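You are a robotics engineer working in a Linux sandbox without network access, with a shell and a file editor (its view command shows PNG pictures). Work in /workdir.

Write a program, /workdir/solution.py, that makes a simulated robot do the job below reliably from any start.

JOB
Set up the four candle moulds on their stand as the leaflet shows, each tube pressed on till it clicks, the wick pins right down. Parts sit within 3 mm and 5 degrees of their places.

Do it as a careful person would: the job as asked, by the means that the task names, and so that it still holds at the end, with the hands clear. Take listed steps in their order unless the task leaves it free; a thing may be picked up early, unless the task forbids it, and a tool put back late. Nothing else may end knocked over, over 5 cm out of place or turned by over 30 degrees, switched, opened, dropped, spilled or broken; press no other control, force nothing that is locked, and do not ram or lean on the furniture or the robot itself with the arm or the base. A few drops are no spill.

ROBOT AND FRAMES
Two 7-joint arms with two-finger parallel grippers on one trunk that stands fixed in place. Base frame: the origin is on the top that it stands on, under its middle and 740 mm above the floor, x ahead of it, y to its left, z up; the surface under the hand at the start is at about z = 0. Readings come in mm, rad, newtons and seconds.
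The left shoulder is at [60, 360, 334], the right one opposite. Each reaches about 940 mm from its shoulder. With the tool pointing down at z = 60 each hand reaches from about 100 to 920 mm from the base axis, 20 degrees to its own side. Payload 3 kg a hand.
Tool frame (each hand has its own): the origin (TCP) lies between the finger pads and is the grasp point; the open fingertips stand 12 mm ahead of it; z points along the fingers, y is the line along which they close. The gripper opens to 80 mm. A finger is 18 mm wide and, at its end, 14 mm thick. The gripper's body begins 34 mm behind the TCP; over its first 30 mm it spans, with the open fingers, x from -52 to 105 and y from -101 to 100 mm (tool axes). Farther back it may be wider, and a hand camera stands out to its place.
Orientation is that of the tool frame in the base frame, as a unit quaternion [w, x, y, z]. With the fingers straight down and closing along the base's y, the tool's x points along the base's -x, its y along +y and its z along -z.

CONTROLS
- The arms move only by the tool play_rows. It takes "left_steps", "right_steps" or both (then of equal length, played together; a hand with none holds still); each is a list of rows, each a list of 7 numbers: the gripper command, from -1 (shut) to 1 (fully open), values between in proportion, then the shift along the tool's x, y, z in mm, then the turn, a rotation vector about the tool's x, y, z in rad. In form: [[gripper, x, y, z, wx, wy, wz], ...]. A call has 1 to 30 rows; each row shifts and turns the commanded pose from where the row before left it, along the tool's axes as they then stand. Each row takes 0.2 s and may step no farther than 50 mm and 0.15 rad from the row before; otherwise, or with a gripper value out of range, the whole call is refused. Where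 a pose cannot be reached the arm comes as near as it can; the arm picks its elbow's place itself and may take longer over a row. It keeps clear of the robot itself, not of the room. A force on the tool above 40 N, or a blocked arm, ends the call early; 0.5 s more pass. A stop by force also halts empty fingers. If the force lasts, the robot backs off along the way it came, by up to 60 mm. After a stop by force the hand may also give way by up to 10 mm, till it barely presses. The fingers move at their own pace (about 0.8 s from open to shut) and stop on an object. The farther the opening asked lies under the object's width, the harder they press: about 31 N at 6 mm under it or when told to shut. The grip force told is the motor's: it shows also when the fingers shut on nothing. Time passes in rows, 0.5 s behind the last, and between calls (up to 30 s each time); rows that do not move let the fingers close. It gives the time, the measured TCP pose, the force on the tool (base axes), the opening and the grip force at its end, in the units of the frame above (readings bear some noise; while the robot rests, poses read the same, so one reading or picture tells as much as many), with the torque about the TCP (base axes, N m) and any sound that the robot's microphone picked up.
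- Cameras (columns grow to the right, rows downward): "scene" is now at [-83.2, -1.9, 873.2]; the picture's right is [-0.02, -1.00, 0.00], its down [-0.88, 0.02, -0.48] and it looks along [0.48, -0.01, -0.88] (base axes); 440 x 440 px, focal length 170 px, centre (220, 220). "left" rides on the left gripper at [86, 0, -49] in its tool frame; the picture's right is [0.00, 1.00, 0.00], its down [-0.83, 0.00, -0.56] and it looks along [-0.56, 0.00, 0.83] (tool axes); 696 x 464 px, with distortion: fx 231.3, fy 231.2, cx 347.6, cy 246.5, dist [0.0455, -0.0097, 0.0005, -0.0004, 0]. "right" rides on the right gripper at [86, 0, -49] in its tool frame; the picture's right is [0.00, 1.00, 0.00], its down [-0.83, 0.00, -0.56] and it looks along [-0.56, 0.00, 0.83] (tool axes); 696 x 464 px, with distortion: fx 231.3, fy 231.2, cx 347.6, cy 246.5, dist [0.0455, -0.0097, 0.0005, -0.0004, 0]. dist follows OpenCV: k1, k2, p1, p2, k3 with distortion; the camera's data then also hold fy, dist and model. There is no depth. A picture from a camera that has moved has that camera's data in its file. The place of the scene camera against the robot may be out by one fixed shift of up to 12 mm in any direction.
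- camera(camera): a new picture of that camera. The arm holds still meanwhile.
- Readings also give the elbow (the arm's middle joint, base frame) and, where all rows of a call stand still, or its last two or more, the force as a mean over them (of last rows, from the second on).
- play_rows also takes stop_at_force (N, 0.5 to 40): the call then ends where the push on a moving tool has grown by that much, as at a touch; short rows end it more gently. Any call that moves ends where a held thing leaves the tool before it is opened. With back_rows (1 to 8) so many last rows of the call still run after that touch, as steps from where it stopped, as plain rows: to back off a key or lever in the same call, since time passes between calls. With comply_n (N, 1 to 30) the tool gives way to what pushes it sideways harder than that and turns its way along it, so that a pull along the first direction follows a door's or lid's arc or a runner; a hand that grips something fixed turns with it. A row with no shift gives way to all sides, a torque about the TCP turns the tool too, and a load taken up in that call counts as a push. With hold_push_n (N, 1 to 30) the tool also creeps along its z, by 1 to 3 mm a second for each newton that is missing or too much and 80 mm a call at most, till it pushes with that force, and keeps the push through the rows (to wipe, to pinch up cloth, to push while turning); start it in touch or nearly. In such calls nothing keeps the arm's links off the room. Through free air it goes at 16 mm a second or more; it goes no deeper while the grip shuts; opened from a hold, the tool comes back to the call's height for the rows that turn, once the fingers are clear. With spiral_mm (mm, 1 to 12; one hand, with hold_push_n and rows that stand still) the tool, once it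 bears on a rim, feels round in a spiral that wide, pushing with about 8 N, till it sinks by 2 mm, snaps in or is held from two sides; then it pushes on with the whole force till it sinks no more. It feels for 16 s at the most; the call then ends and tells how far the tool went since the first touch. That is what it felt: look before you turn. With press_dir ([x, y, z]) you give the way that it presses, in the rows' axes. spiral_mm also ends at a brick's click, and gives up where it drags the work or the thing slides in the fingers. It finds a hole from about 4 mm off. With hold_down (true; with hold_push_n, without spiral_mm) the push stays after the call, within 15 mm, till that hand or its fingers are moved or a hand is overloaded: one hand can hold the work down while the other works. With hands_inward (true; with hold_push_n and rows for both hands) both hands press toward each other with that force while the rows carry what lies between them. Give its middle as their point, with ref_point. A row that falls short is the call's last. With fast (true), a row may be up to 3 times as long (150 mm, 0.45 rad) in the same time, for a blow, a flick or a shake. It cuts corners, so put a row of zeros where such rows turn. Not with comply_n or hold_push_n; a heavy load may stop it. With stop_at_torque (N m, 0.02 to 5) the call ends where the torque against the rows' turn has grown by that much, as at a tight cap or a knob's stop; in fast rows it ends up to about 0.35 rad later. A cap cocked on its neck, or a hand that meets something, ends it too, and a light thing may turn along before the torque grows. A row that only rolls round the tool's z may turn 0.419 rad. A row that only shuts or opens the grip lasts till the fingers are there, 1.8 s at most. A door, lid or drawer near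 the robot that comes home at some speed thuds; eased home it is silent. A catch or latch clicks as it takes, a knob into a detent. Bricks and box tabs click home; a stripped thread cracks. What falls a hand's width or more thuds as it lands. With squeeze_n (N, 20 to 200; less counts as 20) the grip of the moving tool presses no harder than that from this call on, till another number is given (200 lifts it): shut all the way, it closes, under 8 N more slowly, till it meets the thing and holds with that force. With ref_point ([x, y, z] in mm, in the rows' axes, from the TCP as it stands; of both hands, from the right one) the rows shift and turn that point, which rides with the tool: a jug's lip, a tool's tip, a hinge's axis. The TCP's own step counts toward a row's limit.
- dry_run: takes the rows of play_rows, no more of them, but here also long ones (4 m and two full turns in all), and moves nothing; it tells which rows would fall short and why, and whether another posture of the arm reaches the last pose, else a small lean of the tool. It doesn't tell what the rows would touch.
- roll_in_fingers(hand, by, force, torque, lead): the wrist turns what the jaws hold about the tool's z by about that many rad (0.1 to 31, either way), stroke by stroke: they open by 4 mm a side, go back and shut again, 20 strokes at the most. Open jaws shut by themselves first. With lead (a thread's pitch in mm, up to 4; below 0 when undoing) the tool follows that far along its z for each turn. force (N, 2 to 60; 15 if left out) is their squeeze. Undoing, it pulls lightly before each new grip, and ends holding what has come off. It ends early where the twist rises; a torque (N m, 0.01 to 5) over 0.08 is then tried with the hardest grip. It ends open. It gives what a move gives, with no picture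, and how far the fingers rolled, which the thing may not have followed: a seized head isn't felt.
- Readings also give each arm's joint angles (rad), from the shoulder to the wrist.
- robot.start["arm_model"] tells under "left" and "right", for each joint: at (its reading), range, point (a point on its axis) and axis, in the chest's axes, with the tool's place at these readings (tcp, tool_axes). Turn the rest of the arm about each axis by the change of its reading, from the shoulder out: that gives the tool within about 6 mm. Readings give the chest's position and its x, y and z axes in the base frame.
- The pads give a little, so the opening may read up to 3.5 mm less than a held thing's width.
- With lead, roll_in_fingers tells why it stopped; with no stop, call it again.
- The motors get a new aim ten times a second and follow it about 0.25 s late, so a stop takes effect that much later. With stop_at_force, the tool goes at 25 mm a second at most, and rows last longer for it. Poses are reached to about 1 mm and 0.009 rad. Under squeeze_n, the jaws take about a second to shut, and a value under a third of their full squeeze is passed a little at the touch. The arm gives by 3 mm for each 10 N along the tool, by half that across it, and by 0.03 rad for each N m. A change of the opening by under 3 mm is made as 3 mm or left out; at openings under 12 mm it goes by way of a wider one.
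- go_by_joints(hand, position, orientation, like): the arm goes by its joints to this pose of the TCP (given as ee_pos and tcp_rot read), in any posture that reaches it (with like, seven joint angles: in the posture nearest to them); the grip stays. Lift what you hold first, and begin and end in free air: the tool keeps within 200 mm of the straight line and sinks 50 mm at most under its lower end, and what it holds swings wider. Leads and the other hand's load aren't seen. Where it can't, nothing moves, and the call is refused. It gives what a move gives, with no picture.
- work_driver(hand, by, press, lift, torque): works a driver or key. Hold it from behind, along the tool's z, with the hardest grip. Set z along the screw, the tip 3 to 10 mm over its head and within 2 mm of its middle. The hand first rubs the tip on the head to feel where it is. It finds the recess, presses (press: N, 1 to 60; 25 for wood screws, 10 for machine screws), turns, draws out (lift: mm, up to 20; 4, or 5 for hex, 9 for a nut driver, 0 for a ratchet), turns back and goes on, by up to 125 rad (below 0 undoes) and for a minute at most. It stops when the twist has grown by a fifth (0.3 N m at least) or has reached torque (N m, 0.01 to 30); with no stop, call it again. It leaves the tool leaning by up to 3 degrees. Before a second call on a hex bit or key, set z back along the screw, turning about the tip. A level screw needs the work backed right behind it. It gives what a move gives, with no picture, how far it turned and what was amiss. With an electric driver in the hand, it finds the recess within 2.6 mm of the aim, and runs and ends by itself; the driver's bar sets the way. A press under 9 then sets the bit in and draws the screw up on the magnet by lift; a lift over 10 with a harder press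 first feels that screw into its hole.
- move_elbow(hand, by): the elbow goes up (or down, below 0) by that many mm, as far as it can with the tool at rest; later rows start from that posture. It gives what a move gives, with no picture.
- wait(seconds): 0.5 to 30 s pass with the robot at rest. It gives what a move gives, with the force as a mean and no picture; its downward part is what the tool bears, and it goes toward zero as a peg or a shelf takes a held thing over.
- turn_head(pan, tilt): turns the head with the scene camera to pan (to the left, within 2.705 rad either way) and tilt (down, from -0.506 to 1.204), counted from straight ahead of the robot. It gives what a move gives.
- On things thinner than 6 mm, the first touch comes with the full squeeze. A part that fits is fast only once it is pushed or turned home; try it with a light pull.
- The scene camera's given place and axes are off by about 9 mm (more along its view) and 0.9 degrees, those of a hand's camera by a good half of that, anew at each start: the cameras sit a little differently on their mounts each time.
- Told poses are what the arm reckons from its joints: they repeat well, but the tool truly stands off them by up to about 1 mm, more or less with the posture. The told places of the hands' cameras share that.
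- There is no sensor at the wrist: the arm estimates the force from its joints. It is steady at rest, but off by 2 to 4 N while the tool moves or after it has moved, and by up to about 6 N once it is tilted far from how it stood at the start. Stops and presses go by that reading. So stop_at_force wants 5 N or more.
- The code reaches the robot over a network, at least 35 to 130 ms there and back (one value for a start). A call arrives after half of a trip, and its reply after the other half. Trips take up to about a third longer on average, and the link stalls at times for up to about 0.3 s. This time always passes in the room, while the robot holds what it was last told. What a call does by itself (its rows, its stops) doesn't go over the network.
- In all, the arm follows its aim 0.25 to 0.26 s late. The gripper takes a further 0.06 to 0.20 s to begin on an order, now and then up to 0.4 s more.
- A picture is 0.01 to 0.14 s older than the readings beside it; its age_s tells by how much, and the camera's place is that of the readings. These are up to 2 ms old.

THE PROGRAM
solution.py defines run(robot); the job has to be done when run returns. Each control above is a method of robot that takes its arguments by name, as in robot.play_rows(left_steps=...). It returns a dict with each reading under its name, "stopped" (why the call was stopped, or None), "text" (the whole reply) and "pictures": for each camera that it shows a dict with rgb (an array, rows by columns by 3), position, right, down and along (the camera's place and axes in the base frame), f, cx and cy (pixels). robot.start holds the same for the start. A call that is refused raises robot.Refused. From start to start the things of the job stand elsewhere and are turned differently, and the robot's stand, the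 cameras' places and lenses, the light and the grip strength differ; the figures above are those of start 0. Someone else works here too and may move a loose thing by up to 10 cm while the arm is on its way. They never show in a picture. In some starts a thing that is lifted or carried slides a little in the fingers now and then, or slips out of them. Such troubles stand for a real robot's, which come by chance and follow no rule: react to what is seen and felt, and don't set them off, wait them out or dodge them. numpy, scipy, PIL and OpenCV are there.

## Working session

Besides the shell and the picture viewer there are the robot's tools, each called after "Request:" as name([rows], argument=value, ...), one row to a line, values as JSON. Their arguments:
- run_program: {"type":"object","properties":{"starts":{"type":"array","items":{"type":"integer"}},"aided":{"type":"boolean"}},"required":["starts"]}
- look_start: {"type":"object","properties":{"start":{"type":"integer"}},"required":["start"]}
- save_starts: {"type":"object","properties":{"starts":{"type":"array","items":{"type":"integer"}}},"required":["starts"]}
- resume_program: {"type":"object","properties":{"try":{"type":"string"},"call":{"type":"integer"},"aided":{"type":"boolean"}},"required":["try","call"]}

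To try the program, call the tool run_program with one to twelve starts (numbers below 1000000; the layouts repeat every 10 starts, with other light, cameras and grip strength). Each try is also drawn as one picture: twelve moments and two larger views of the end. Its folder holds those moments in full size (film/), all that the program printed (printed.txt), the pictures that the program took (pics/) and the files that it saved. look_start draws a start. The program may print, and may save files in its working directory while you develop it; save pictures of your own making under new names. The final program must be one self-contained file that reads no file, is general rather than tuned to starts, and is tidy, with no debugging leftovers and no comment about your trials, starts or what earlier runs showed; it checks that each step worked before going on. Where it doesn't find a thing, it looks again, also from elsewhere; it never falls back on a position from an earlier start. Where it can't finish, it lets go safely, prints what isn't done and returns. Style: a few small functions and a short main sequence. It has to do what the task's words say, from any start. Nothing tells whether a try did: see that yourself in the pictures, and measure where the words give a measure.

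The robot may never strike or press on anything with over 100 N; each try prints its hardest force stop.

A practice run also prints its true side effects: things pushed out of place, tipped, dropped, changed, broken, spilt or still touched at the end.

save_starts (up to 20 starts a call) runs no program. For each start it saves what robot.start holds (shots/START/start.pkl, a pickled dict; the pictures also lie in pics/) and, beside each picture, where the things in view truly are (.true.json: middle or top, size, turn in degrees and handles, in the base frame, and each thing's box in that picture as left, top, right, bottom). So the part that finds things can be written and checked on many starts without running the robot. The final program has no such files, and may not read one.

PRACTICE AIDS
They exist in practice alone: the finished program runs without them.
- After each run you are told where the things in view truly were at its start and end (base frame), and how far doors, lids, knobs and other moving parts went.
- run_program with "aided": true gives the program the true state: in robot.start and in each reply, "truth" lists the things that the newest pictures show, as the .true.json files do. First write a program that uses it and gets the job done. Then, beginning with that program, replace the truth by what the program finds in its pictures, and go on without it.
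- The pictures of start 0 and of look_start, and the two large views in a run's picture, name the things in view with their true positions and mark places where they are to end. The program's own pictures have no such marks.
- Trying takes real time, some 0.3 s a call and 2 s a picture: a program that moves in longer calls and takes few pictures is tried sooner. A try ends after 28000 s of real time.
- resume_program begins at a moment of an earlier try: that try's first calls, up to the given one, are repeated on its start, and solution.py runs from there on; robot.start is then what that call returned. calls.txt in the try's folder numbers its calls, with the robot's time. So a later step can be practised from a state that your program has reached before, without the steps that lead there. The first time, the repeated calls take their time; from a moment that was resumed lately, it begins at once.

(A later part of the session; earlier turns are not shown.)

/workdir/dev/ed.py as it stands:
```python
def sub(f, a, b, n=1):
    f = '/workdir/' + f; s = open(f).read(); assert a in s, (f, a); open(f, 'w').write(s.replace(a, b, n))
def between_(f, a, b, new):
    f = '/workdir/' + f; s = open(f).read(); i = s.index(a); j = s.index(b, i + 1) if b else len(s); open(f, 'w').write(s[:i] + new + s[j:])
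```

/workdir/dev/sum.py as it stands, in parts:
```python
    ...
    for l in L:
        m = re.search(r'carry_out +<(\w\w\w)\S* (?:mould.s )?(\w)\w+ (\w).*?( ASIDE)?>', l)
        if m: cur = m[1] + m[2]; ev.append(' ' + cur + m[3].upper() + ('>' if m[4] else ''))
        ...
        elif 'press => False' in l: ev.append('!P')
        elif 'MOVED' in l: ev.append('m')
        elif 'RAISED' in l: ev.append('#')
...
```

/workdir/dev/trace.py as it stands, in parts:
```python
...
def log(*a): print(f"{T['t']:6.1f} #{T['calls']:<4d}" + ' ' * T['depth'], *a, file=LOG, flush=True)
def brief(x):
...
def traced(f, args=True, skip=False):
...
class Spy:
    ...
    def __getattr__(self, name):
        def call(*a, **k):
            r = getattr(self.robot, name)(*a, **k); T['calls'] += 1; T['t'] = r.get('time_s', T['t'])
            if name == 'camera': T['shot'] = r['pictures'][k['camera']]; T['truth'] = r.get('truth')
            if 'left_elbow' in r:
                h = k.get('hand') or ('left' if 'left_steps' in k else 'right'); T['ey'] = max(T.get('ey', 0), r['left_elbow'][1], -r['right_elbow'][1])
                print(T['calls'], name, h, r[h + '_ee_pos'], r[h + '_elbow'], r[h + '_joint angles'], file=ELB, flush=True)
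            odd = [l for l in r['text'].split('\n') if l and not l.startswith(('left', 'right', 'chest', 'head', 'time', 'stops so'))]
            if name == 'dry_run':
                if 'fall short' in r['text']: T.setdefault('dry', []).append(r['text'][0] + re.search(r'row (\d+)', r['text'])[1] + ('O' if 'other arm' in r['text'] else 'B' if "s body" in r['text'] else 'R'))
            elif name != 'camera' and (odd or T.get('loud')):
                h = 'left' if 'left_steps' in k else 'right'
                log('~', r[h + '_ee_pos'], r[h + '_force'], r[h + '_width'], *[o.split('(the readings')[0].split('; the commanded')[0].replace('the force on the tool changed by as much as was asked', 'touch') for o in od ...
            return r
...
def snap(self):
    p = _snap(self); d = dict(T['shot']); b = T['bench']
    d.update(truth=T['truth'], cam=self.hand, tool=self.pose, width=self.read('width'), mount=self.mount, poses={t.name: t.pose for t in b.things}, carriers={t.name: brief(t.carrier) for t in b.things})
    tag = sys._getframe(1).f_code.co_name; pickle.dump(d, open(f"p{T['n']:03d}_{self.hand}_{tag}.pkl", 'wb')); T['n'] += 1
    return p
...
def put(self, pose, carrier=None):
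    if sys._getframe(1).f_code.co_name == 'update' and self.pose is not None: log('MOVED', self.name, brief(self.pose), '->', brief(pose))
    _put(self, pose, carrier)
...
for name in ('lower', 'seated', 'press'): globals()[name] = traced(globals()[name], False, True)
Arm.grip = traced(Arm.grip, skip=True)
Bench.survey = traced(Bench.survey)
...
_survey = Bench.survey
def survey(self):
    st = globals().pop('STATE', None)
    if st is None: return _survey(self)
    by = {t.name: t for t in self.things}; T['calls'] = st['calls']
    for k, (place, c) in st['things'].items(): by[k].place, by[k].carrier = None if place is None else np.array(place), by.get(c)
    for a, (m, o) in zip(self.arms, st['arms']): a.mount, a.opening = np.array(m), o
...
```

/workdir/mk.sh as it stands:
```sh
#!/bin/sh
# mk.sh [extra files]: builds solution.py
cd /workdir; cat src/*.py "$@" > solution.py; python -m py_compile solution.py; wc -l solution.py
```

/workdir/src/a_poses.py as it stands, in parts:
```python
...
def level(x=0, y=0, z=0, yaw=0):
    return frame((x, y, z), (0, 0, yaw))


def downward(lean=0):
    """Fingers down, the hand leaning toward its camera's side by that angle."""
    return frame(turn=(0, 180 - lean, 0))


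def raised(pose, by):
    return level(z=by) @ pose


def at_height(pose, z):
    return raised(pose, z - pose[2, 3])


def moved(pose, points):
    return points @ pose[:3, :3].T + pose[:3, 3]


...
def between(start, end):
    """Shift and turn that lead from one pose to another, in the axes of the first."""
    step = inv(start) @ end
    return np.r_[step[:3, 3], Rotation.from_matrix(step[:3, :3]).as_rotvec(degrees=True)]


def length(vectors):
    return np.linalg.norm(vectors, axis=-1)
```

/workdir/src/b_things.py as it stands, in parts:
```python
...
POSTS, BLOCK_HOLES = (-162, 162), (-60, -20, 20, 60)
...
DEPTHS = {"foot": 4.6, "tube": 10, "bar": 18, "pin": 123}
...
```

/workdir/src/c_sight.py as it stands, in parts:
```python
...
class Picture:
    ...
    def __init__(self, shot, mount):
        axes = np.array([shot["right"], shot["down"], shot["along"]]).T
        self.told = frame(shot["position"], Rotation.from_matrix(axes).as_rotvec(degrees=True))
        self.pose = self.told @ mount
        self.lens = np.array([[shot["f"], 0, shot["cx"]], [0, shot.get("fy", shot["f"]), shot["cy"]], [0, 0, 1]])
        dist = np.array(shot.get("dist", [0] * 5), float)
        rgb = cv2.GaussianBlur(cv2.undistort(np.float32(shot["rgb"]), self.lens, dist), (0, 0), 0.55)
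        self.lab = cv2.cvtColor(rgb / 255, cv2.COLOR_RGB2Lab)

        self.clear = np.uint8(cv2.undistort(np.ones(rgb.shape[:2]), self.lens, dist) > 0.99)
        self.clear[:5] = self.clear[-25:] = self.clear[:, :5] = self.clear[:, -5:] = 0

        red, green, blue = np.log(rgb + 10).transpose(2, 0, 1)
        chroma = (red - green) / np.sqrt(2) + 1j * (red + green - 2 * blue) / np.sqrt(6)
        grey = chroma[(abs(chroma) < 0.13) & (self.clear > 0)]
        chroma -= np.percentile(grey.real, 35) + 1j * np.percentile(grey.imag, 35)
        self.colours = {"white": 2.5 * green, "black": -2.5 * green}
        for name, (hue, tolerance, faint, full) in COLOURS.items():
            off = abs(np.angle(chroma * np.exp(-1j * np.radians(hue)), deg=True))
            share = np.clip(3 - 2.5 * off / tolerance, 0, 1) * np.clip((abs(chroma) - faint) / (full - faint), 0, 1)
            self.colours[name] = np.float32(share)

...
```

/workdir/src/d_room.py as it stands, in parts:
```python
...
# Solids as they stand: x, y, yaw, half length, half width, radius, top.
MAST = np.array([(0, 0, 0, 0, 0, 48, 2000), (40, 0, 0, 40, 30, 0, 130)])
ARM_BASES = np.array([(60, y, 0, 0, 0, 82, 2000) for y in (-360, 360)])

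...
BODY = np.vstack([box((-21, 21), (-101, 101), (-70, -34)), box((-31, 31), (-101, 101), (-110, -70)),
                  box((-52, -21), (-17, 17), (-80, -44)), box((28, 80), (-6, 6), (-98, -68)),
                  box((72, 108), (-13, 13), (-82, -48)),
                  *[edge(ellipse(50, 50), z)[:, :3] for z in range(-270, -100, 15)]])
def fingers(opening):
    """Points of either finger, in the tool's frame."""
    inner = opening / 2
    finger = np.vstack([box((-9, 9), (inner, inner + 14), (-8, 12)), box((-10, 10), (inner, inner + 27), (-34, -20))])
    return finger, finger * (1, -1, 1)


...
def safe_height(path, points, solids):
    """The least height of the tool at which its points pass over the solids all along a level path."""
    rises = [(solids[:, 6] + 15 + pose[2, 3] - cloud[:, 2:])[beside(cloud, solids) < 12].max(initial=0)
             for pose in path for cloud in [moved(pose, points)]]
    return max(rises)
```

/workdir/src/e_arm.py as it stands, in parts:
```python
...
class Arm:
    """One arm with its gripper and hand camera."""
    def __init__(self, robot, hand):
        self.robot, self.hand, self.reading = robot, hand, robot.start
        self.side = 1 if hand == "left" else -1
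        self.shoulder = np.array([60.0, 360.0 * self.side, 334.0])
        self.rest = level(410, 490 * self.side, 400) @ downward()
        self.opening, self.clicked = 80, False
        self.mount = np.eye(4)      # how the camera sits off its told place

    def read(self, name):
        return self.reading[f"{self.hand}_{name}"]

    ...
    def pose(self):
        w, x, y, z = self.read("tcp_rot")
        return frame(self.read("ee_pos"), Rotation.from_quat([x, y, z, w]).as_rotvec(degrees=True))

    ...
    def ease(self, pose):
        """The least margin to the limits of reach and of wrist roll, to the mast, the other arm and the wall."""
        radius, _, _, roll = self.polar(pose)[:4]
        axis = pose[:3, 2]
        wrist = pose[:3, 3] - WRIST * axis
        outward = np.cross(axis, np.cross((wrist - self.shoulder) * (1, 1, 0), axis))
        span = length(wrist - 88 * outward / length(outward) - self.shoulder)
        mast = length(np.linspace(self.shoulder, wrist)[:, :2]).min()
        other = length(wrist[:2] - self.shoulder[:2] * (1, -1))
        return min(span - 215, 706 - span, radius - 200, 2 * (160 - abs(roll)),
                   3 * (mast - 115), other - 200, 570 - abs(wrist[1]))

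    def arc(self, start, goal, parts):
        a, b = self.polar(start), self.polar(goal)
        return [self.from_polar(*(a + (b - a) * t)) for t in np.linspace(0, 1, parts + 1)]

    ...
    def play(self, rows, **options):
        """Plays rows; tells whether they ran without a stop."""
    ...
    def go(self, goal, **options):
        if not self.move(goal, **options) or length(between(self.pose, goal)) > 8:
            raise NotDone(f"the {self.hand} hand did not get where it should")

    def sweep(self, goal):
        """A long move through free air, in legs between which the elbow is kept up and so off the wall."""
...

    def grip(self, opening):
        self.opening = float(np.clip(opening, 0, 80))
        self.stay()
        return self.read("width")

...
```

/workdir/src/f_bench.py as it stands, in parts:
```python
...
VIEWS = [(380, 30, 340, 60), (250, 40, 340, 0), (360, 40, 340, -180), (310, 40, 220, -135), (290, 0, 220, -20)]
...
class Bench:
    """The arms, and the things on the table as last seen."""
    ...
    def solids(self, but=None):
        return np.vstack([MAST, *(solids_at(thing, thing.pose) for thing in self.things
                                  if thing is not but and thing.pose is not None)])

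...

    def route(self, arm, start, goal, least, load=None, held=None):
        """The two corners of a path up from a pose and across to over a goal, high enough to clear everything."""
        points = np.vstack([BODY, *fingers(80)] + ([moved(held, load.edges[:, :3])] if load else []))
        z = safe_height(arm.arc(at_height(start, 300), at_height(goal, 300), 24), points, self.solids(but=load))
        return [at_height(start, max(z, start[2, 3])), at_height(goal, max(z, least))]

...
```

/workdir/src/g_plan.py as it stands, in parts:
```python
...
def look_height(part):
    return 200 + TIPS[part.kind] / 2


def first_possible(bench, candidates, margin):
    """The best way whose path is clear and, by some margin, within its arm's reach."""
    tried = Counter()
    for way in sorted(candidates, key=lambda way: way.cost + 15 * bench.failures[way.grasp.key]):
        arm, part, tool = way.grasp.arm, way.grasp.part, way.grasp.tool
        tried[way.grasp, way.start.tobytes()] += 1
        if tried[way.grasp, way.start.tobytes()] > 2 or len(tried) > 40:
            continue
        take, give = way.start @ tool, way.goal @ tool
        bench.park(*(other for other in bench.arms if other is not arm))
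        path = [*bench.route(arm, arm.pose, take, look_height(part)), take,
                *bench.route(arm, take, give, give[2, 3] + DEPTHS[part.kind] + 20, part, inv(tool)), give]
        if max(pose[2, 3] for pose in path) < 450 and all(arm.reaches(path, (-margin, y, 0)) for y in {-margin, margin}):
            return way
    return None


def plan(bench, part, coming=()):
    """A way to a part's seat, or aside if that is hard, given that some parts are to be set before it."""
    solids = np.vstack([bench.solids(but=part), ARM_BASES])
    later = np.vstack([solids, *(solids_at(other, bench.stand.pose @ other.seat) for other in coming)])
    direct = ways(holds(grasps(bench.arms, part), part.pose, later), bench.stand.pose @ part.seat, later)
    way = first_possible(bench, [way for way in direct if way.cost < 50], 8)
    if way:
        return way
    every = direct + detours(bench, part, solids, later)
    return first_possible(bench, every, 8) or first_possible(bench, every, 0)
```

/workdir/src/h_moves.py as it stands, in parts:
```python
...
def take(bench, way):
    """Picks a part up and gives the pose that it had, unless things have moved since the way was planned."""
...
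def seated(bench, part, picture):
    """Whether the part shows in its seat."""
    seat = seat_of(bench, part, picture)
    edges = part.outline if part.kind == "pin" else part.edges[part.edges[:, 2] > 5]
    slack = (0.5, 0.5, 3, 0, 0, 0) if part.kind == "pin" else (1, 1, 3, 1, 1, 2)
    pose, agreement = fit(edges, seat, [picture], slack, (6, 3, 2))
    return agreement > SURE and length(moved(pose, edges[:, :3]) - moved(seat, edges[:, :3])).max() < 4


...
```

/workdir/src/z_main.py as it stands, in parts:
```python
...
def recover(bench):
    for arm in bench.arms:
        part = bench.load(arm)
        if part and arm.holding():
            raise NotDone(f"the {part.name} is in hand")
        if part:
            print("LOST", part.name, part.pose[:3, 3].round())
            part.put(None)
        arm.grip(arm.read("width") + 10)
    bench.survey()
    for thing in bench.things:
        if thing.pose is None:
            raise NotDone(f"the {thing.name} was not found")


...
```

```bash
cd /workdir; python dev/sum.py '017*'; grep -v DRY runs/017_start0/log.txt | grep -A7 'carry_out.*oval tube' | cut -c1-200 | head -24;  grep -v DRY runs/017_start8/log.txt | grep -A4 'carry_out.*round foot' | cut -c1-200 | head -24
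```

```text
start0  roufL squfR hexfL ovafL wicbR routL squtR hextL ovatL ovatL ovatL wicbR roupL!S squpL!S hexpL!126!S ovapL!S | minag 0.00 worst 1.5 bar cpu 67.4 elb 460.1
start2  roufR squfR@ hexfL ovafR ovafL routL squtR hextL ovatR wicbR# wicbL roupR!S squpL!S hexpL!S ovapL!S | minag 0.00 worst 1.2 cpu 73.6 elb 459.0
start3  roufR squfR squfR hexfL ovafR ovafL wicbL routL squtR hextL ovatR@ wicbL@ roupL!S squpL!S hexpL!S ovapL!S | minag 0.00 worst 1.4 bar cpu 64.1 elb 458.0
start5  roufR squfR hexfL ovafL# ovafL# ovafR ovafL wicbR routL squtR hextL ovatL wicbR roupR!S squpL!S hexpL!S ovapL!S | minag 0.00 worst 1.6 cpu 81.0 elb 454.9
start6  roufR squfR hexfR ovafR ovafR wicbR routL squtR hextL ovatR wicbR roupL!S squpL!S hexpL!S ovapL!S | minag 0.00 worst 1.0 cpu 53.9 elb 446.8
start7  roufR squfR squfR hexfL ovafL ovafL routL squtR hextL ovatL wicbR@ roupR!S squpL!S hexpL!S ovapL!S | minag 0.00 worst 1.4 cpu 46.3 elb 515.0
start8  roufRm roufRm roufR squfR hexfL ovafR ovafL routL squtL hextL ovatL wicbR roupL!S squpL!S hexpL!S ovapL!S | minag 0.00 worst 0.7 cpu 50.9 elb 540.1
start9  roufR squfR hexfL ovafR ovafL routL squtL hextL ovatL# ovatR wicbL roupL!S squpL!12!S hexpL!S ovapL!S | minag 0.00 worst 1.4 cpu 52.5 elb 446.9
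 394.7 #323  carry_out  <oval tube left cost 82 lean 20 shift 0 askew 90 [ 245.3 -287.2   73.4]@-173.0 -> [ 240.  -320.    73.4]@-135.0 ASIDE>
 400.5 #324   grip left 68.19 => 67.90
 404.9 #328   fit48 match oval tube [ 0.2  0.4 -0.5  0.   0.  -0.8] agree 0.97 [ 245.7 -287.4   -0.5]@-83.8 ([246.0, -287.0, 40.0], -84.0, 0, 0.0)
 406.4 #330   fit49 match oval tube [-0.1  0.2  0.1  0.   0.  -0.4] agree 0.70 [ 245.8 -287.2    0.1]@-84.2 ([246.0, -287.0, 40.0], -84.0, 0, 0.0)
 411.3 #333   grip left 0 => 53.30
 416.2 #338   fit50 weigh [-0.2  1.9 -1.7 -1.1 -0.   0.1] [ 238.5 -320.9   44. ]@134.8 ([239.0, -320.0], 45.0, -45.0, 0)
 419.1 #340    ~ [242.1, -318.4, 74.4] [1.1, 0.1, 1.5] 53.3 stopped in row 5 (left hand): touch
 419.1 #340   lower => -0.59
--
 421.1 #355  carry_out  <oval tube left cost 66 lean 10 shift 0 askew 15 [ 239.9 -320.9   72.4]@150.0 -> [ 280.  -320.    72.4]@-120.0 ASIDE>
 425.4 #356   grip left 53.57 => 53.30
 429.4 #360   fit51 match oval tube [-0.2 -1.2 -0.4  0.   0.   0.4] agree 0.98 [ 240.9 -320.2   -0.4]@135.4 ([241.0, -320.0, 40.0], -44.0, 0, 0.0)
 431.8 #362   fit52 match oval tube [ 0.3 -0.1 -0.3  0.   0.   0.3] agree 0.85 [ 240.8 -320.    -0.3]@135.7 ([241.0, -320.0, 40.0], -44.0, 0, 0.0)
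 436.1 #365   grip left 0 => 38.80
 444.6 #373   fit53 weigh [-0.6  0.4  1.  -0.1 -0.1  0.5] [ 280.4 -320.    47.4]@-134.7 ([280.0, -320.0], 47.0, 45.0, 0)
 447.6 #375    ~ [279.0, -319.8, 71.8] [-1.8, 1.3, 0.4] 38.8 stopped in row 5 (left hand): touch
 447.6 #375   lower => 0.39
--
 449.8 #379  carry_out  <oval tube left cost 23 lean 10 shift 0 askew -0 [ 279.6 -319.7   72.4]@-135.0 -> [326.4 -74.4  99.7]@-88.1>
 450.9 #380   grip left 52.25 => 53.60
 452.9 #383   fit54 match oval tube [ 0.4  0.  -0.1  0.   0.  -0.7] agree 0.94 [ 279.3 -320.1   -0.1]@-135.7 ([279.0, -320.0, 40.0], 44.0, 0, 0.0)
 454.5 #385   fit55 match oval tube [-0.3 -0.5 -0.3  0.   0.   0.1] agree 0.84 [ 279.1 -319.5   -0.3]@-135.5 ([279.0, -320.0, 40.0], 44.0, 0, 0.0)
 459.3 #388   grip left 0 => 37.50
 464.5 #393   fit56 weigh [ 0.6  0.4  0.3 -0.  -0.1  0.1] [326.9 -74.6 155.1]@-88.2 ([327.0, -75.0], 155.0, 92.0, 0)
  85.3 #68   carry_out  <round foot right cost 27 lean 10 shift 0 askew -0 [362.8 296.4  20.4]@19.1 -> [298.1 158.2  31.4]@42.9>
 102.0 #69    grip right 63.81 => 64.10
 112.1 #76    fit10 match round foot [-0.1 -0.9  0.1  0.   0.  -0. ] agree 0.70 [363.7 296.4   0.1]@94.1 ([363.0, 297.0, 13.0], -97.0, 0, 0.0)
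 114.4 #78    MOVED round foot [363.7 296.4   0. ]@94.1 -> [389.5 251.    0. ]@-179.9
 114.4 #78    fit11 match round foot [-0.1  0.  -0.4  0.   0.   0. ] agree 0.79 [389.5 251.   -0.4]@-179.9 ([389.0, 250.0, 13.0], -107.0, 0, 0.0)
 114.4 #80   carry_out  <round foot right cost 27 lean 10 shift 0 askew -0 [389.5 251.   20.4]@60.1 -> [298.1 158.2  31.4]@42.9>
 117.8 #81    grip right 63.81 => 64.10
 120.8 #84    MOVED round foot [389.5 251.    0. ]@-179.9 -> [405.6 218.6   0. ]@90.0
 120.8 #84    fit12 match round foot [ 0.  -0.   0.1  0.   0.  -0. ] agree 0.85 [405.6 218.6   0.1]@90.0 ([405.0, 219.0, 13.0], -103.0, 0, 0.0)
 120.8 #86   carry_out  <round foot right cost 26 lean -10 shift 0 askew -0 [405.6 218.6  20.4]@-150.0 -> [298.1 158.2  31.4]@-137.1>
 123.5 #87    grip right 63.81 => 64.10
 131.9 #93    fit13 match round foot [-0.4  0.1  0.2  0.   0.  -0. ] agree 0.75 [405.5 218.2   0.2]@90.0 ([405.0, 219.0, 13.0], -103.0, 0, 0.0)
 134.0 #95    fit14 match round foot [ 0.7 -0.   1.6  0.   0.   4.3] agree 0.92 [405.5 218.9   1.6]@94.3 ([405.0, 219.0, 13.0], -103.0, 0, 0.0)
 138.9 #98    grip right 0 => 49.00
```

```bash
cd /workdir; python - <<'E'
exec(open('dev/ed.py').read())
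sub('src/d_room.py','''MAST = np.array([(0, 0, 0, 0, 0, 48, 2000), (40, 0, 0, 40, 30, 0, 130)])
''','''MAST_FOOT = np.array([(40, 0, 0, 40, 30, 0, 130)])
MAST_AND_WALLS = np.array([(0, 0, 0, 0, 0, 48, 2000), (900, 0, 0, 200, 900, 0, 2000), (0, 850, 0, 900, 200, 0, 2000)])
''')
sub('src/f_bench.py','np.vstack([MAST, *(','np.vstack([MAST_FOOT, *(')
between_('src/f_bench.py','    def route(','    def survey(','''    def route(self, arm, start, goal, least, load=None, held=None, bounds=()):
        """The two corners of a path up from a pose and across to over a goal, high enough to clear everything."""
        points = np.vstack([BODY, *fingers(80)] + ([moved(held, load.edges[:, :3])] if load else []))
        path = arm.arc(at_height(start, 300), at_height(goal, 300), 24)
        z = safe_height(path, points, np.vstack([self.solids(but=load), *bounds]))
        return [at_height(start, max(z, start[2, 3])), at_height(goal, max(z, least))]

    def travel(self, arm, goal, least):
        load = self.load(arm)
        for corner in self.route(arm, arm.pose, goal, least, load, load and load.place):
            arm.sweep(corner)

    def park(self, arm):
        if arm.twisted():
            self.travel(arm, arm.upright, least=arm.upright[2, 3])
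            arm.untwist()
        if length(between(arm.pose, arm.rest)) > 10:
            if self.leaflet.pose is None:
                arm.go(at_height(arm.pose, arm.rest[2, 3]))
            self.travel(arm, arm.rest, least=arm.rest[2, 3])

''')
sub('src/e_arm.py','''        self.opening, self.clicked''','''        self.upright = level(590, 330 * self.side, 300) @ downward()      # here the upper arm stands upright
        self.opening, self.clicked''')
sub('src/e_arm.py','''    def grip(self''','''    def twisted(self):
        """Whether the upper arm is rolled half round, which forces the elbow out toward the wall."""
        return abs(self.read("joint angles")[2]) > np.pi / 2

    def untwist(self):
        """Rolls the upright upper arm back, which leaves the tool where it is."""
        like = [0, 0, 0, *self.read("joint angles")[3:]]
        self.reading = self.robot.go_by_joints(hand=self.hand, position=self.read("ee_pos"),
                                               orientation=self.read("tcp_rot"), like=like)

    def grip(self''')
sub('src/e_arm.py','570 - abs(wrist[1]))','570 - abs(wrist[1]), 630 - wrist[0])')
sub('src/e_arm.py','the other arm and the wall.','the other arm and the walls.')
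sub('src/g_plan.py','''        bench.park(*(other for other in bench.arms if other is not arm))
        path = [*bench.route(arm, arm.pose, take, look_height(part)), take,
                *bench.route(arm, take, give, give[2, 3] + DEPTHS[part.kind] + 20, part, inv(tool)), give]
''','''        for other in bench.arms:
            if other is not arm or other.twisted():
                bench.park(other)
        over = give[2, 3] + DEPTHS[part.kind] + 20
        path = [*bench.route(arm, arm.pose, take, look_height(part), bounds=MAST_AND_WALLS), take,
                *bench.route(arm, take, give, over, part, inv(tool), MAST_AND_WALLS), give]
''')
sub('src/g_plan.py','np.vstack([bench.solids(but=part), ARM_BASES])','np.vstack([bench.solids(but=part), MAST_AND_WALLS, ARM_BASES])')
sub('src/h_moves.py','''    edges = part.outline if part.kind == "pin" else part.edges[part.edges[:, 2] > 5]
''','''    edges = part.edges[part.edges[:, 2] > (120 if part.kind == "pin" else 5)]
''')
sub('src/c_sight.py','''        self.clear[:5] = self.clear[-25:]''','''        self.clear[:5] = self.clear[-25:]''')
sub('dev/sum.py',r"(\w)\w+ (\w).*?( ASIDE)?>', l)",r"(\w)\w+ (\w).*?( ASIDE)?>$', l)")
sub('dev/trace.py',"Arm.grip = traced","Arm.untwist = traced(Arm.untwist)\nArm.grip = traced")
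sub('dev/sum.py',"        elif 'MOVED' in l","        elif 'untwist' in l: ev.append('U')\n        elif '~' in l and 'left the tool' in l: ev.append('SLIP')\n        elif 'MOVED' in l")
E
./mk.sh dev/trace.py; cat dev/t6.py; ls runs/017_start8/state*
```

```text
1123 solution.py
exec(open('/workdir/dev/off.py').read())
class Rb: start = {}
B = pickle.load(open('dev/layouts.pkl', 'rb'))
def desc(w):
    G = w.grasp; g = between(downward(), level(yaw=-yaw_of(G.tool)) @ G.tool)
    return f'{G.part.name[:3]}{G.part.kind[0]} {G.arm.hand[0]} {w.cost:.0f} l{-g[4]:.0f}' + (f' s{G.tool[0,3]:.0f}' if G.part.kind == 'bar' else '') + (f' ASIDE y{yaw_of(G.tool):.0f} {w.goal[:2,3]} {yaw_of(w.goal):.0f}' if w.aside else '')
Arm.pose = property(lambda s: s.rest); Arm.reaches = lambda *a: True
for s in map(int, sys.argv[1:]):
    b = Bench(Rb); t0 = time.time()
    for t in b.things[:-4]: t.put(B[s][t.name])
    out = []
    for part in b.feet + [None] + b.tubes + [b.bar] + b.pins:
        if part is None:
            w = plan(b, b.bar, b.tubes)
            if w and w.aside: out.append(desc(w)); b.bar.put(w.goal)
            continue
        for _ in range(3):
            w = plan(b, part); out.append(desc(w) if w else f'**{part.name} none**')
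            if not w or not w.aside: break
            part.put(w.goal)
        part.put(b.stand.pose @ part.seat, b.stand)
    print(s, ' | '.join(out), round(time.time() - t0))
runs/017_start8/state_112.py
runs/017_start8/state_142.py
runs/017_start8/state_182.py
runs/017_start8/state_210.py
runs/017_start8/state_246.py
runs/017_start8/state_278.py
runs/017_start8/state_307.py
runs/017_start8/state_333.py
runs/017_start8/state_373.py
runs/017_start8/state_403.py
runs/017_start8/state_431.py
runs/017_start8/state_461.py
runs/017_start8/state_495.py
runs/017_start8/state_68.py
runs/017_start8/state_80.py
runs/017_start8/state_86.py
```

```bash
cd /workdir; cat > dev/drop.py <<'E'

def drop(bench, part, up, dx=0, dy=0):
    way = plan(bench, part); arm = way.grasp.arm
    log('DROP', brief(way)); take(bench, way)
    arm.go(raised(arm.pose, up))
    poses = [level(dx * t, dy * t) @ arm.pose for t in np.linspace(0, 1, 5)]
    rows = arm.rows(poses)
    for r in rows[1:]: r[0] = 0.9 if part.kind != 'pin' else 0
    arm.opening = 76; arm.play(rows); arm.grip(76); arm.robot.wait(seconds=3)
    part.put(level(900, 900)); arm.go(at_height(arm.pose, 300)); arm.snap()
    log('TRUTH', [(t['name'], t['centre'], t['yaw'], t['tilt']) for t in T['truth'] if t['tilt'] > 3 or t['name'] == part.name])
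def job(robot):
    bench = Bench(robot); bench.survey()
    drop(bench, bench.tubes[0], 60, 60, 0)
    drop(bench, bench.tubes[1], 100, 0, -80)
    drop(bench, bench.tubes[2], 130, 0, 0)
    drop(bench, bench.tubes[3], 100, 60, 60)
    for arm in bench.arms: bench.park(arm)
    for arm in bench.arms:
        for x, y, z, yaw in VIEWS:
            arm.go(at_height(arm.pose, max(z, arm.pose[2, 3])))
            arm.sweep(level(x, y * arm.side, z, yaw * arm.side) @ downward()); arm.snap()
        bench.park(arm)
_run = job
E
./mk.sh dev/trace.py runs/017_start8/state_246.py dev/drop.py; sed -n 244,248p runs/017_start8/calls.txt
```

```text
1148 solution.py
244 310.5 s dry_run
245 311.3 s dry_run
246 311.4 s dry_run
247 312.4 s play_rows
248 313.6 s move_elbow
```

Request:
resume_program(try="017_start8", call=246, aided=true)

```text
start 8: the program ran to its end; ended at 380 s after 49 calls; force stops 0; side effects: none; picture: runs/018_start8/film.png
truly, at the start (base frame, mm): candle mould stand middle [294.0, 51.0, 70.0], turned -92.0 degrees; round foot middle [363.0, 297.0, 13.0], turned -97.0 degrees; square foot middle [283.0, 329.0, 13.0], turned -59.0 degrees; hexagonal foot middle [371.0, 418.0, 13.0], turned -85.0 degrees; oval foot middle [197.0, 369.0, 13.0], turned -102.0 degrees; wick bar middle [170.0, 40.0, 7.0], turned -77.0 degrees; wick pin middle [447.0, 410.0, 77.0], turned -55.0 degrees; wick pin middle [470.0, 378.0, 77.0], turned -55.0 degrees; wick pin middle [493.0, 345.0, 77.0], turned -55.0 degrees; wick pin middle [516.0, 312.0, 77.0], turned -55.0 degrees; round tube middle [236.0, -306.0, 40.0], turned -123.0 degrees; square tube middle [348.0, -299.0, 40.0], turned -69.0 degrees; hexagonal tube middle [196.0, -189.0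, 40.0], turned -74.0 degrees; oval tube middle [305.0, -175.0, 40.0], turned -87.0 degrees; leaflet middle [573.0, -22.0, 133.0], turned -108.0 degrees; pin block middle [481.0, 360.0, 25.0], turned -55.0 degrees
truly, at the end (base frame, mm): candle mould stand middle [294.0, 51.0, 70.0], turned -92.0 degrees; oval foot middle [290.0, -55.0, 24.0], turned 89.0 degrees; wick bar middle [170.0, 40.0, 7.0], turned -77.0 degrees; round tube middle [258.0, -306.0, 40.0], turned -123.0 degrees; square tube middle [348.0, -344.0, 40.0], turned -68.0 degrees; hexagonal tube middle [196.0, -189.0, 40.0], turned -74.0 degrees; oval tube middle [305.0, -175.0, 40.0], turned -87.0 degrees; hexagonal candle middle [660.0, -380.0, 41.0], turned -90.0 degrees; square candle middle [660.0, -460.0, 41.0], turned -70.0 degrees
  ~~~~^^^^^^^^^^^^
  File "solution.py", line 1139, in job
    drop(bench, bench.tubes[1], 100, 0, -80)
    ~~~~^^^^^^^^^^^^^^^^^^^^^^^^^^^^^^^^^^^^
  File "solution.py", line 1134, in drop
    part.put(level(900, 900)); arm.go(at_height(arm.pose, 300)); arm.snap()
                               ~~~~~~^^^^^^^^^^^^^^^^^^^^^^^^^^
  File "solution.py", line 1083, in go
    try: _go(self, goal, **k)
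         ~~~^^^^^^^^^^^^^^^^^
  File "solution.py", line 500, in go
    raise NotDone(f"the {self.hand} hand did not get where it should")
<run_path>.NotDone: the left hand did not get where it should
```

```bash
cd /workdir; grep -v DRY runs/018_start8/log.txt | cut -c1-240 | head -32; grep -B2 -A2 go_by runs/018_start8/elbow.txt | cut -c1-170
```

```text
 317.3 #250  untwist left
 324.5 #255  DROP <round tube left cost 26 lean -20 shift 0 askew -0 [ 236.2 -306.8   73.4]@-14.8 -> [297.3 159.3  99.8]@-62.0>
 325.9 #256  grip left 62.22 => 62.10
 336.4 #263  fit0 match round tube [ 0.3 -0.5 -0.2  0.   0.  -0. ] agree 0.94 [ 235.9 -306.3   -0.2]@-179.8 ([236.0, -306.0, 40.0], -123.0, 0, 0.0)
 338.4 #265  fit1 match round tube [-0.3 -0.5 -0.3  0.   0.  -0. ] agree 0.98 [ 236.1 -305.8   -0.3]@-179.8 ([236.0, -306.0, 40.0], -123.0, 0, 0.0)
 343.5 #268  grip left 0 => 47.30
 348.8 #272  grip left 76 => 76.30
 353.9 #275  TRUTH [('round tube', [258.0, -306.0, 40.0], -123.0, 0)]
 353.9 #277  DROP <square tube left cost 21 lean -10 shift 0 askew -0 [ 347.3 -300.2   72.4]@-158.6 -> [294.8  87.3  99. ]@-92.0>
 355.9 #278  grip left 56.40 => 56.30
 363.8 #284  fit3 match square tube [-0.6 -1.4  0.1  0.   0.   0.2] agree 0.99 [ 347.3 -298.7    0.1]@-158.4 ([348.0, -299.0, 40.0], -69.0, 0, 0.0)
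 365.5 #286  fit4 match square tube [-0.2 -0.4 -0.   0.   0.  -0.1] agree 0.93 [ 347.3 -298.2   -0. ]@-158.5 ([348.0, -299.0, 40.0], -69.0, 0, 0.0)
 370.8 #289  grip left 0 => 41.80
 374.7 #292  ~ [347.4, -377.7, 191.9] [-0.3, 0.5, 0.3] 75.7 heard: thud
 375.6 #293  grip left 76 => 75.70
 380.4 #295  GO FAILED left [ 347.3 -377.9  300. ]@-158.4 [-6.  -0.5 27.7 -0.1 -0.  -0. ] [1.105, 1.154, 0.548, 0.456, -0.667, 1.614, -1.435] [0.6, -1.0, -0.4] ['left hand out of reach, approached as far as the arm can: row 3 (row 3: the ar
 380.4 #295  Traceback (most recent call last):
  File "solution.py", line 1121, in run
    try: _run(Spy(robot))
         ~~~~^^^^^^^^^^^^
  File "solution.py", line 1139, in job
    drop(bench, bench.tubes[1], 100, 0, -80)
    ~~~~^^^^^^^^^^^^^^^^^^^^^^^^^^^^^^^^^^^^
  File "solution.py", line 1134, in drop
    part.put(level(900, 900)); arm.go(at_height(arm.pose, 300)); arm.snap()
                               ~~~~~~^^^^^^^^^^^^^^^^^^^^^^^^^^
  File "solution.py", line 1083, in go
    try: _go(self, goal, **k)
         ~~~^^^^^^^^^^^^^^^^^
  File "solution.py", line 500, in go
    raise NotDone(f"the {self.hand} hand did not get where it should")
<run_path>.NotDone: the left hand did not get where it should
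249 move_elbow left [410.2, 490.0, 399.8] [-68.9, 455.1, 618.8] [-2.786, 0.712, 2.569, 2.442, -0.37, 1.346, -0.01]
250 play_rows left [589.3, 329.7, 300.5] [137.9, 362.9, 651.0] [-2.059, 0.031, 2.122, 2.171, -0.03, 0.99, 0.08]
251 go_by_joints left [588.9, 329.8, 300.1] [136.9, 350.9, 651.0] [-0.689, -0.023, 0.742, 2.175, 0.017, 0.988, 0.047]
252 play_rows left [589.0, 329.8, 300.1] [136.9, 350.9, 651.0] [-0.689, -0.023, 0.742, 2.175, 0.017, 0.988, 0.047]
253 play_rows left [410.0, 489.8, 400.3] [-9.9, 258.9, 637.0] [-0.75, -0.621, 0.325, 2.454, 0.199, 1.292, -0.541]
```

```bash
cd /workdir; python - <<'E'
exec(open('dev/ed.py').read())
between_('dev/drop.py','    drop(bench, bench.tubes[0]','    for arm in bench.arms: bench.park','''    drop(bench, bench.pins[0], 70, 0, 0)
    drop(bench, bench.pins[1], 100, -60, -40)
    drop(bench, bench.pins[2], 100, -120, -100)
    drop(bench, bench.pins[3], 100, -20, -30)
''')
sub('dev/drop.py',"part.put(level(900, 900)); arm.go(at_height(arm.pose, 300)); arm.snap()","part.put(level(900, 900)); arm.snap()")
sub('dev/drop.py',"    for r in rows[1:]: r[0] = 0.9 if part.kind != 'pin' else 0\n    arm.opening = 76; arm.play(rows); arm.grip(76)","    arm.play(rows); arm.grip(40)")
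E
./mk.sh dev/trace.py runs/017_start8/state_403.py dev/drop.py
```

```text
1147 solution.py
```

Request:
resume_program(try="017_start8", call=403, aided=true)

```text
start 8: the program ran to its end; ended at 674 s after 132 calls; force stops 0; side effects: none; picture: runs/019_start8/film.png
truly, at the start (base frame, mm): candle mould stand middle [294.0, 51.0, 70.0], turned -92.0 degrees; round foot middle [363.0, 297.0, 13.0], turned -97.0 degrees; square foot middle [283.0, 329.0, 13.0], turned -59.0 degrees; hexagonal foot middle [371.0, 418.0, 13.0], turned -85.0 degrees; oval foot middle [197.0, 369.0, 13.0], turned -102.0 degrees; wick bar middle [170.0, 40.0, 7.0], turned -77.0 degrees; wick pin middle [447.0, 410.0, 77.0], turned -55.0 degrees; wick pin middle [470.0, 378.0, 77.0], turned -55.0 degrees; wick pin middle [493.0, 345.0, 77.0], turned -55.0 degrees; wick pin middle [516.0, 312.0, 77.0], turned -55.0 degrees; round tube middle [236.0, -306.0, 40.0], turned -123.0 degrees; square tube middle [348.0, -299.0, 40.0], turned -69.0 degrees; hexagonal tube middle [196.0, -189.0, 40.0], turned -74.0 degrees; oval tube middle [305.0, -175.0, 40.0], turned -87.0 degrees; leaflet middle [573.0, -22.0, 133.0], turned -108.0 degrees; pin block middle [481.0, 360.0, 25.0], turned -55.0 degrees
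truly, at the end (base frame, mm): candle mould stand middle [294.0, 51.0, 70.0], turned -92.0 degrees; round foot middle [298.0, 159.0, 24.0], turned -95.0 degrees; square foot middle [295.0, 88.0, 24.0], turned -92.0 degrees; hexagonal foot middle [293.0, 16.0, 24.0], turned -152.0 degrees; oval foot middle [290.0, -56.0, 24.0], turned 87.0 degrees; wick bar middle [293.0, 51.0, 129.0], turned -92.0 degrees; wick pin middle [396.0, 361.0, 5.0], turned 25.0 degrees; wick pin middle [517.0, 311.0, 77.0], turned -55.0 degrees; round tube middle [298.0, 159.0, 67.0], turned -170.0 degrees; square tube middle [295.0, 88.0, 67.0], turned -2.0 degrees; hexagonal tube middle [293.0, 16.0, 67.0], turned 28.0 degrees; oval tube middle [290.0, -56.0, 67.0], turned 88.0 degrees; pin block middle [481.0, 360.0, 25.0], turned -55.0 degrees; square candle middle [660.0, -460.0, 41.0], turned -70.0 degrees
```

```bash
cd /workdir; grep -e TRUTH -e DROP -e '~' -e RAISED runs/019_start8/log.txt | cut -c1-330; ls runs/019_start8/p*.pkl | tail -12; cat dev/see.py; python - <<'E'
import pickle,glob
seen={}
for f in sorted(glob.glob('/workdir/runs/019_start8/p*.pkl'))[-10:]:
    for t in pickle.load(open(f,'rb'))['truth'] or []:
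        if t['name']=='wick pin': seen[str(t['centre'])]={k:v for k,v in t.items() if k!='box'}
for v in seen.values(): print(v)
E
```

```text
 519.6 #412  DROP <round mould's pin left cost 31 lean -10 shift 0 askew -0 [514.7 308.7 145.4]@-55.0 -> [297.8 158.5 152. ]@-91.9>
 538.5 #426   ~ [515.7, 310.1, 260.5] [-0.5, 2.2, -1.3] 39.7 heard: thud
 542.1 #428  TRUTH []
 542.1 #430  DROP <square mould's pin left cost 26 lean -0 shift 0 askew -0 [491.8 343.1 144. ]@-55.0 -> [295.4  86.5 150.6]@-91.9>
 556.9 #443   ~ [431.7, 303.7, 289.6] [1.2, 0.2, 0.0] 40.0 heard: thud
 560.5 #445  TRUTH [('wick pin', [395.0, 360.0, 5.0], 23.0, 87)]
 560.5 #447  DROP <hexagonal mould's pin left cost 25 lean -0 shift 0 askew -0 [468.7 375.8 144. ]@-55.0 -> [293.   14.5 150.6]@-91.9>
 575.8 #460   ~ [349.0, 275.7, 287.9] [1.1, 1.4, -0.3] 40.0 heard: thud
 579.4 #461  ~ [411.8, -489.2, 400.1] [0.2, 0.2, -1.0] 39.7 heard: thud
 579.4 #462  TRUTH [('wick pin', [336.0, 392.0, 5.0], 33.0, 87), ('wick pin', [396.0, 361.0, 5.0], 25.0, 87)]
 579.4 #464  DROP <oval mould's pin left cost 25 lean -0 shift 0 askew -0 [445.9 408.9 144. ]@-55.1 -> [290.6 -57.4 150.6]@-91.9>
 595.4 #477   ~ [425.8, 380.0, 288.2] [-0.1, 0.5, 1.4] 40.0 heard: thud
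 599.1 #479  TRUTH [('wick pin', [423.0, 448.0, 5.0], 160.0, 87), ('wick pin', [336.0, 392.0, 5.0], 33.0, 87), ('wick pin', [396.0, 361.0, 5.0], 25.0, 87)]
runs/019_start8/p010_left_take.pkl
runs/019_start8/p011_left_drop.pkl
runs/019_start8/p012_left_job.pkl
runs/019_start8/p013_left_job.pkl
runs/019_start8/p014_left_job.pkl
runs/019_start8/p015_left_job.pkl
runs/019_start8/p016_left_job.pkl
runs/019_start8/p017_right_job.pkl
runs/019_start8/p018_right_job.pkl
runs/019_start8/p019_right_job.pkl
runs/019_start8/p020_right_job.pkl
runs/019_start8/p021_right_job.pkl
# see.py run  n:name[:m] ...   overlay of the thing as stored at snapshot m (default n+1; carried things follow the tool)
exec(open('/workdir/dev/off.py').read())
class Rb: start = {}
TH = {t.name: t for t in Bench(Rb).things}
run = sys.argv[1]; ims = []
fits = []
if os.path.exists(f'runs/{run}/fits.pkl'):
    f = open(f'runs/{run}/fits.pkl', 'rb')
    try:
        while 1: fits.append(pickle.load(f))
    except EOFError: pass
for a in sys.argv[2:]:
    n, name, *sc = a.split(':'); n = int(n); p = load(glob.glob(f'runs/{run}/p{n:03d}_*.pkl')[0])
    L = [(E, M) for k, nm, E, M in fits if k == n and name in nm] if name != '-' else []
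    if not L and name != '-':
        nx = glob.glob(f'runs/{run}/p{n+1:03d}_*.pkl'); d = pickle.load(open(nx[0], 'rb')) if nx else p.d
        L = [(TH[k].edges, M) for k, M in d['poses'].items() if name in k and M is not None]
    im = show(p, L, box=(0, 0, 696, 464) if name == '-' else None, sc=float(sc[0]) if sc else 1 if name == '-' else 4).copy()
    cv2.putText(im, a, (3, 14), 0, .5, (255, 255, 0), 1); ims.append(im)
sheet(ims, 'v/m.png')
{'name': 'wick pin', 'centre': [423.0, 448.0, 5.0], 'size': [16.0, 16.0, 141.0], 'yaw': 160.0, 'tilt': 87, 'foot_top_z': [-9.0, 20.0]}
{'name': 'wick pin', 'centre': [336.0, 392.0, 5.0], 'size': [16.0, 16.0, 141.0], 'yaw': 33.0, 'tilt': 87, 'foot_top_z': [-8.0, 18.0]}
{'name': 'wick pin', 'centre': [396.0, 361.0, 5.0], 'size': [16.0, 16.0, 141.0], 'yaw': 25.0, 'tilt': 87, 'foot_top_z': [-8.0, 18.0]}
{'name': 'wick pin', 'centre': [517.0, 311.0, 77.0], 'size': [16.0, 16.0, 141.0], 'yaw': -55.0, 'tilt': 2, 'foot_top_z': [6.0, 147.0]}
```

```bash
cd /workdir; python dev/see.py 019_start8 11:- 12:- 13:- 14:-; cat dev/off.py | head -50
```

```text
import glob, pickle, time, sys
from PIL import Image
import os
exec(''.join(open(f).read() for f in sorted(glob.glob('/workdir/src/*.py'))))
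np.set_printoptions(precision=2, suppress=True, linewidth=170)
def load(f, mount=None):
    d = pickle.load(open(f, 'rb'))
    p = Picture(d, d.get('mount', np.eye(4)) if mount is None else mount); p.d = d; p.name = f.split('/')[-1]
    for c in fingers(d['width']): p.hide(moved(d['tool'], c))
    return p
def truth_of(pics):
    out = {}
    for p in pics:
        for t in p.d['truth'] or []: out[t['name'].replace('candle mould ', '')] = t
    return out
def terr(pose, t, sym=180):
    return np.r_[pose[:2, 3] - t['centre'][:2], (yaw_of(pose) - t['yaw'] + sym / 2) % sym - sym / 2]
def show(p, L, box=None, sc=3, mask=True):
    im = (cv2.cvtColor(p.lab, cv2.COLOR_Lab2RGB) * 255).clip(0, 255).astype(np.uint8)
    if mask: im[p.clear == 0] //= 2
    uv = np.concatenate([p.project(moved(M, E[p.facing(E, M), :3])) for E, M in L] + [np.zeros((0, 2))])
    if box is None:
        ok = uv[(uv > 0).all(1) & (uv < (696, 464)).all(1)]
        if not len(ok): ok = np.array([[340, 230.]])
        lo = np.clip(ok.min(0) - 14, 0, [680, 450]).astype(int); hi = np.clip(ok.max(0) + 14, lo + 10, [696, 464]).astype(int); box = (*lo, *hi)
    im = cv2.resize(im[box[1]:box[3], box[0]:box[2]], None, fx=sc, fy=sc, interpolation=cv2.INTER_CUBIC)
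    for u in uv:
        q = (u - box[:2] + .5) * sc - .5
        if abs(q).max() < 1e4: cv2.circle(im, (int(round(q[0])), int(round(q[1]))), 1 if sc > 1.5 else 0, (0, 255, 255), -1)
    return im[::-1, ::-1]
def sheet(ims, f, W=1800):
    x = y = h = 0; pos = []
    for i in ims:
        if x + i.shape[1] > W and x > 0: x = 0; y += h + 2; h = 0
        pos.append((x, y)); x += i.shape[1] + 2; h = max(h, i.shape[0])
    S = Image.new('RGB', (max(p[0] + i.shape[1] for p, i in zip(pos, ims)), y + h))
    for i, p in zip(ims, pos): S.paste(Image.fromarray(np.ascontiguousarray(i)), p)
    S.save(f)
STARTS = (0, 1, 2, 3, 4, 5, 6, 7, 8, 9, 11, 16)
```

View /workdir/v/m.png

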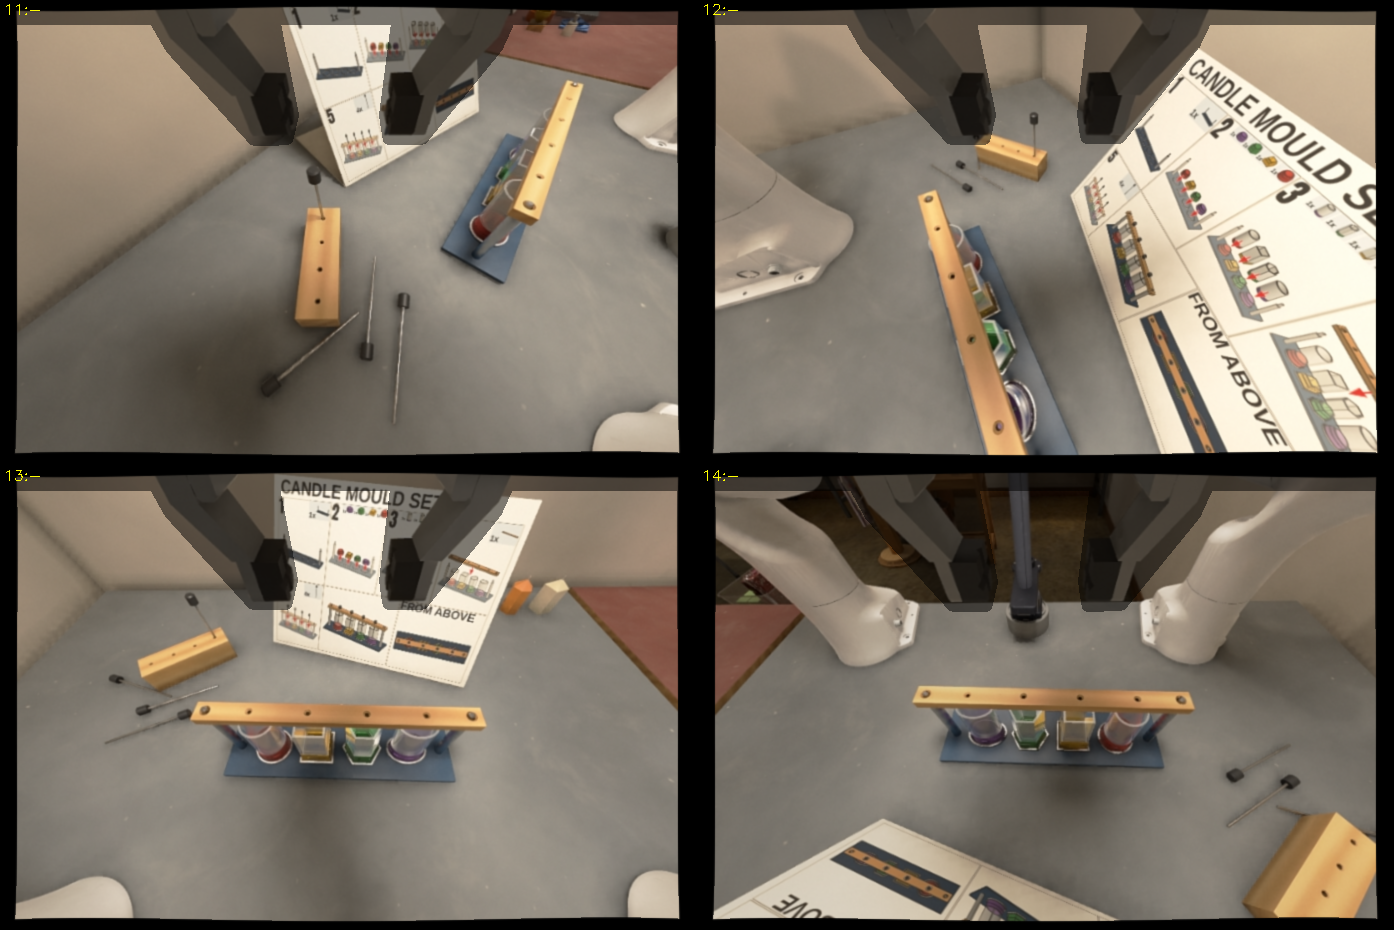

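```bash
cd /workdir; python - <<'E'
exec(open('dev/ed.py').read())
sub('dev/trace.py',"            if name == 'camera': T['shot']","            if 'left the tool' in str(r.get('stopped')): log('LOSS', round(T['t'] - T.get('gt', 0), 1), 's after grip at', T.get('gp'), 'truth', [(t['name'], t['centre'], t['tilt']) for t in r.get('truth') or [] if t['tilt'] > 3])\n            if name == 'camera': T['shot']")
sub('dev/trace.py',"Arm.untwist = traced","_grip = Arm.grip\ndef grip(self, o):\n    w = _grip(self, o)\n    if o == 0: T['gt'], T['gp'] = T['t'], self.read('ee_pos')\n    return w\nArm.grip = grip\nArm.untwist = traced")
sub('src/z_main.py',"            part.put(None)\n","            part.put(None)\n            if part.kind == 'pin': part.carrier, part.place = bench.block, level(BLOCK_HOLES[bench.pins.index(part)], 0, 6)\n")
E
./mk.sh dev/trace.py
```

```text
1131 solution.py
```

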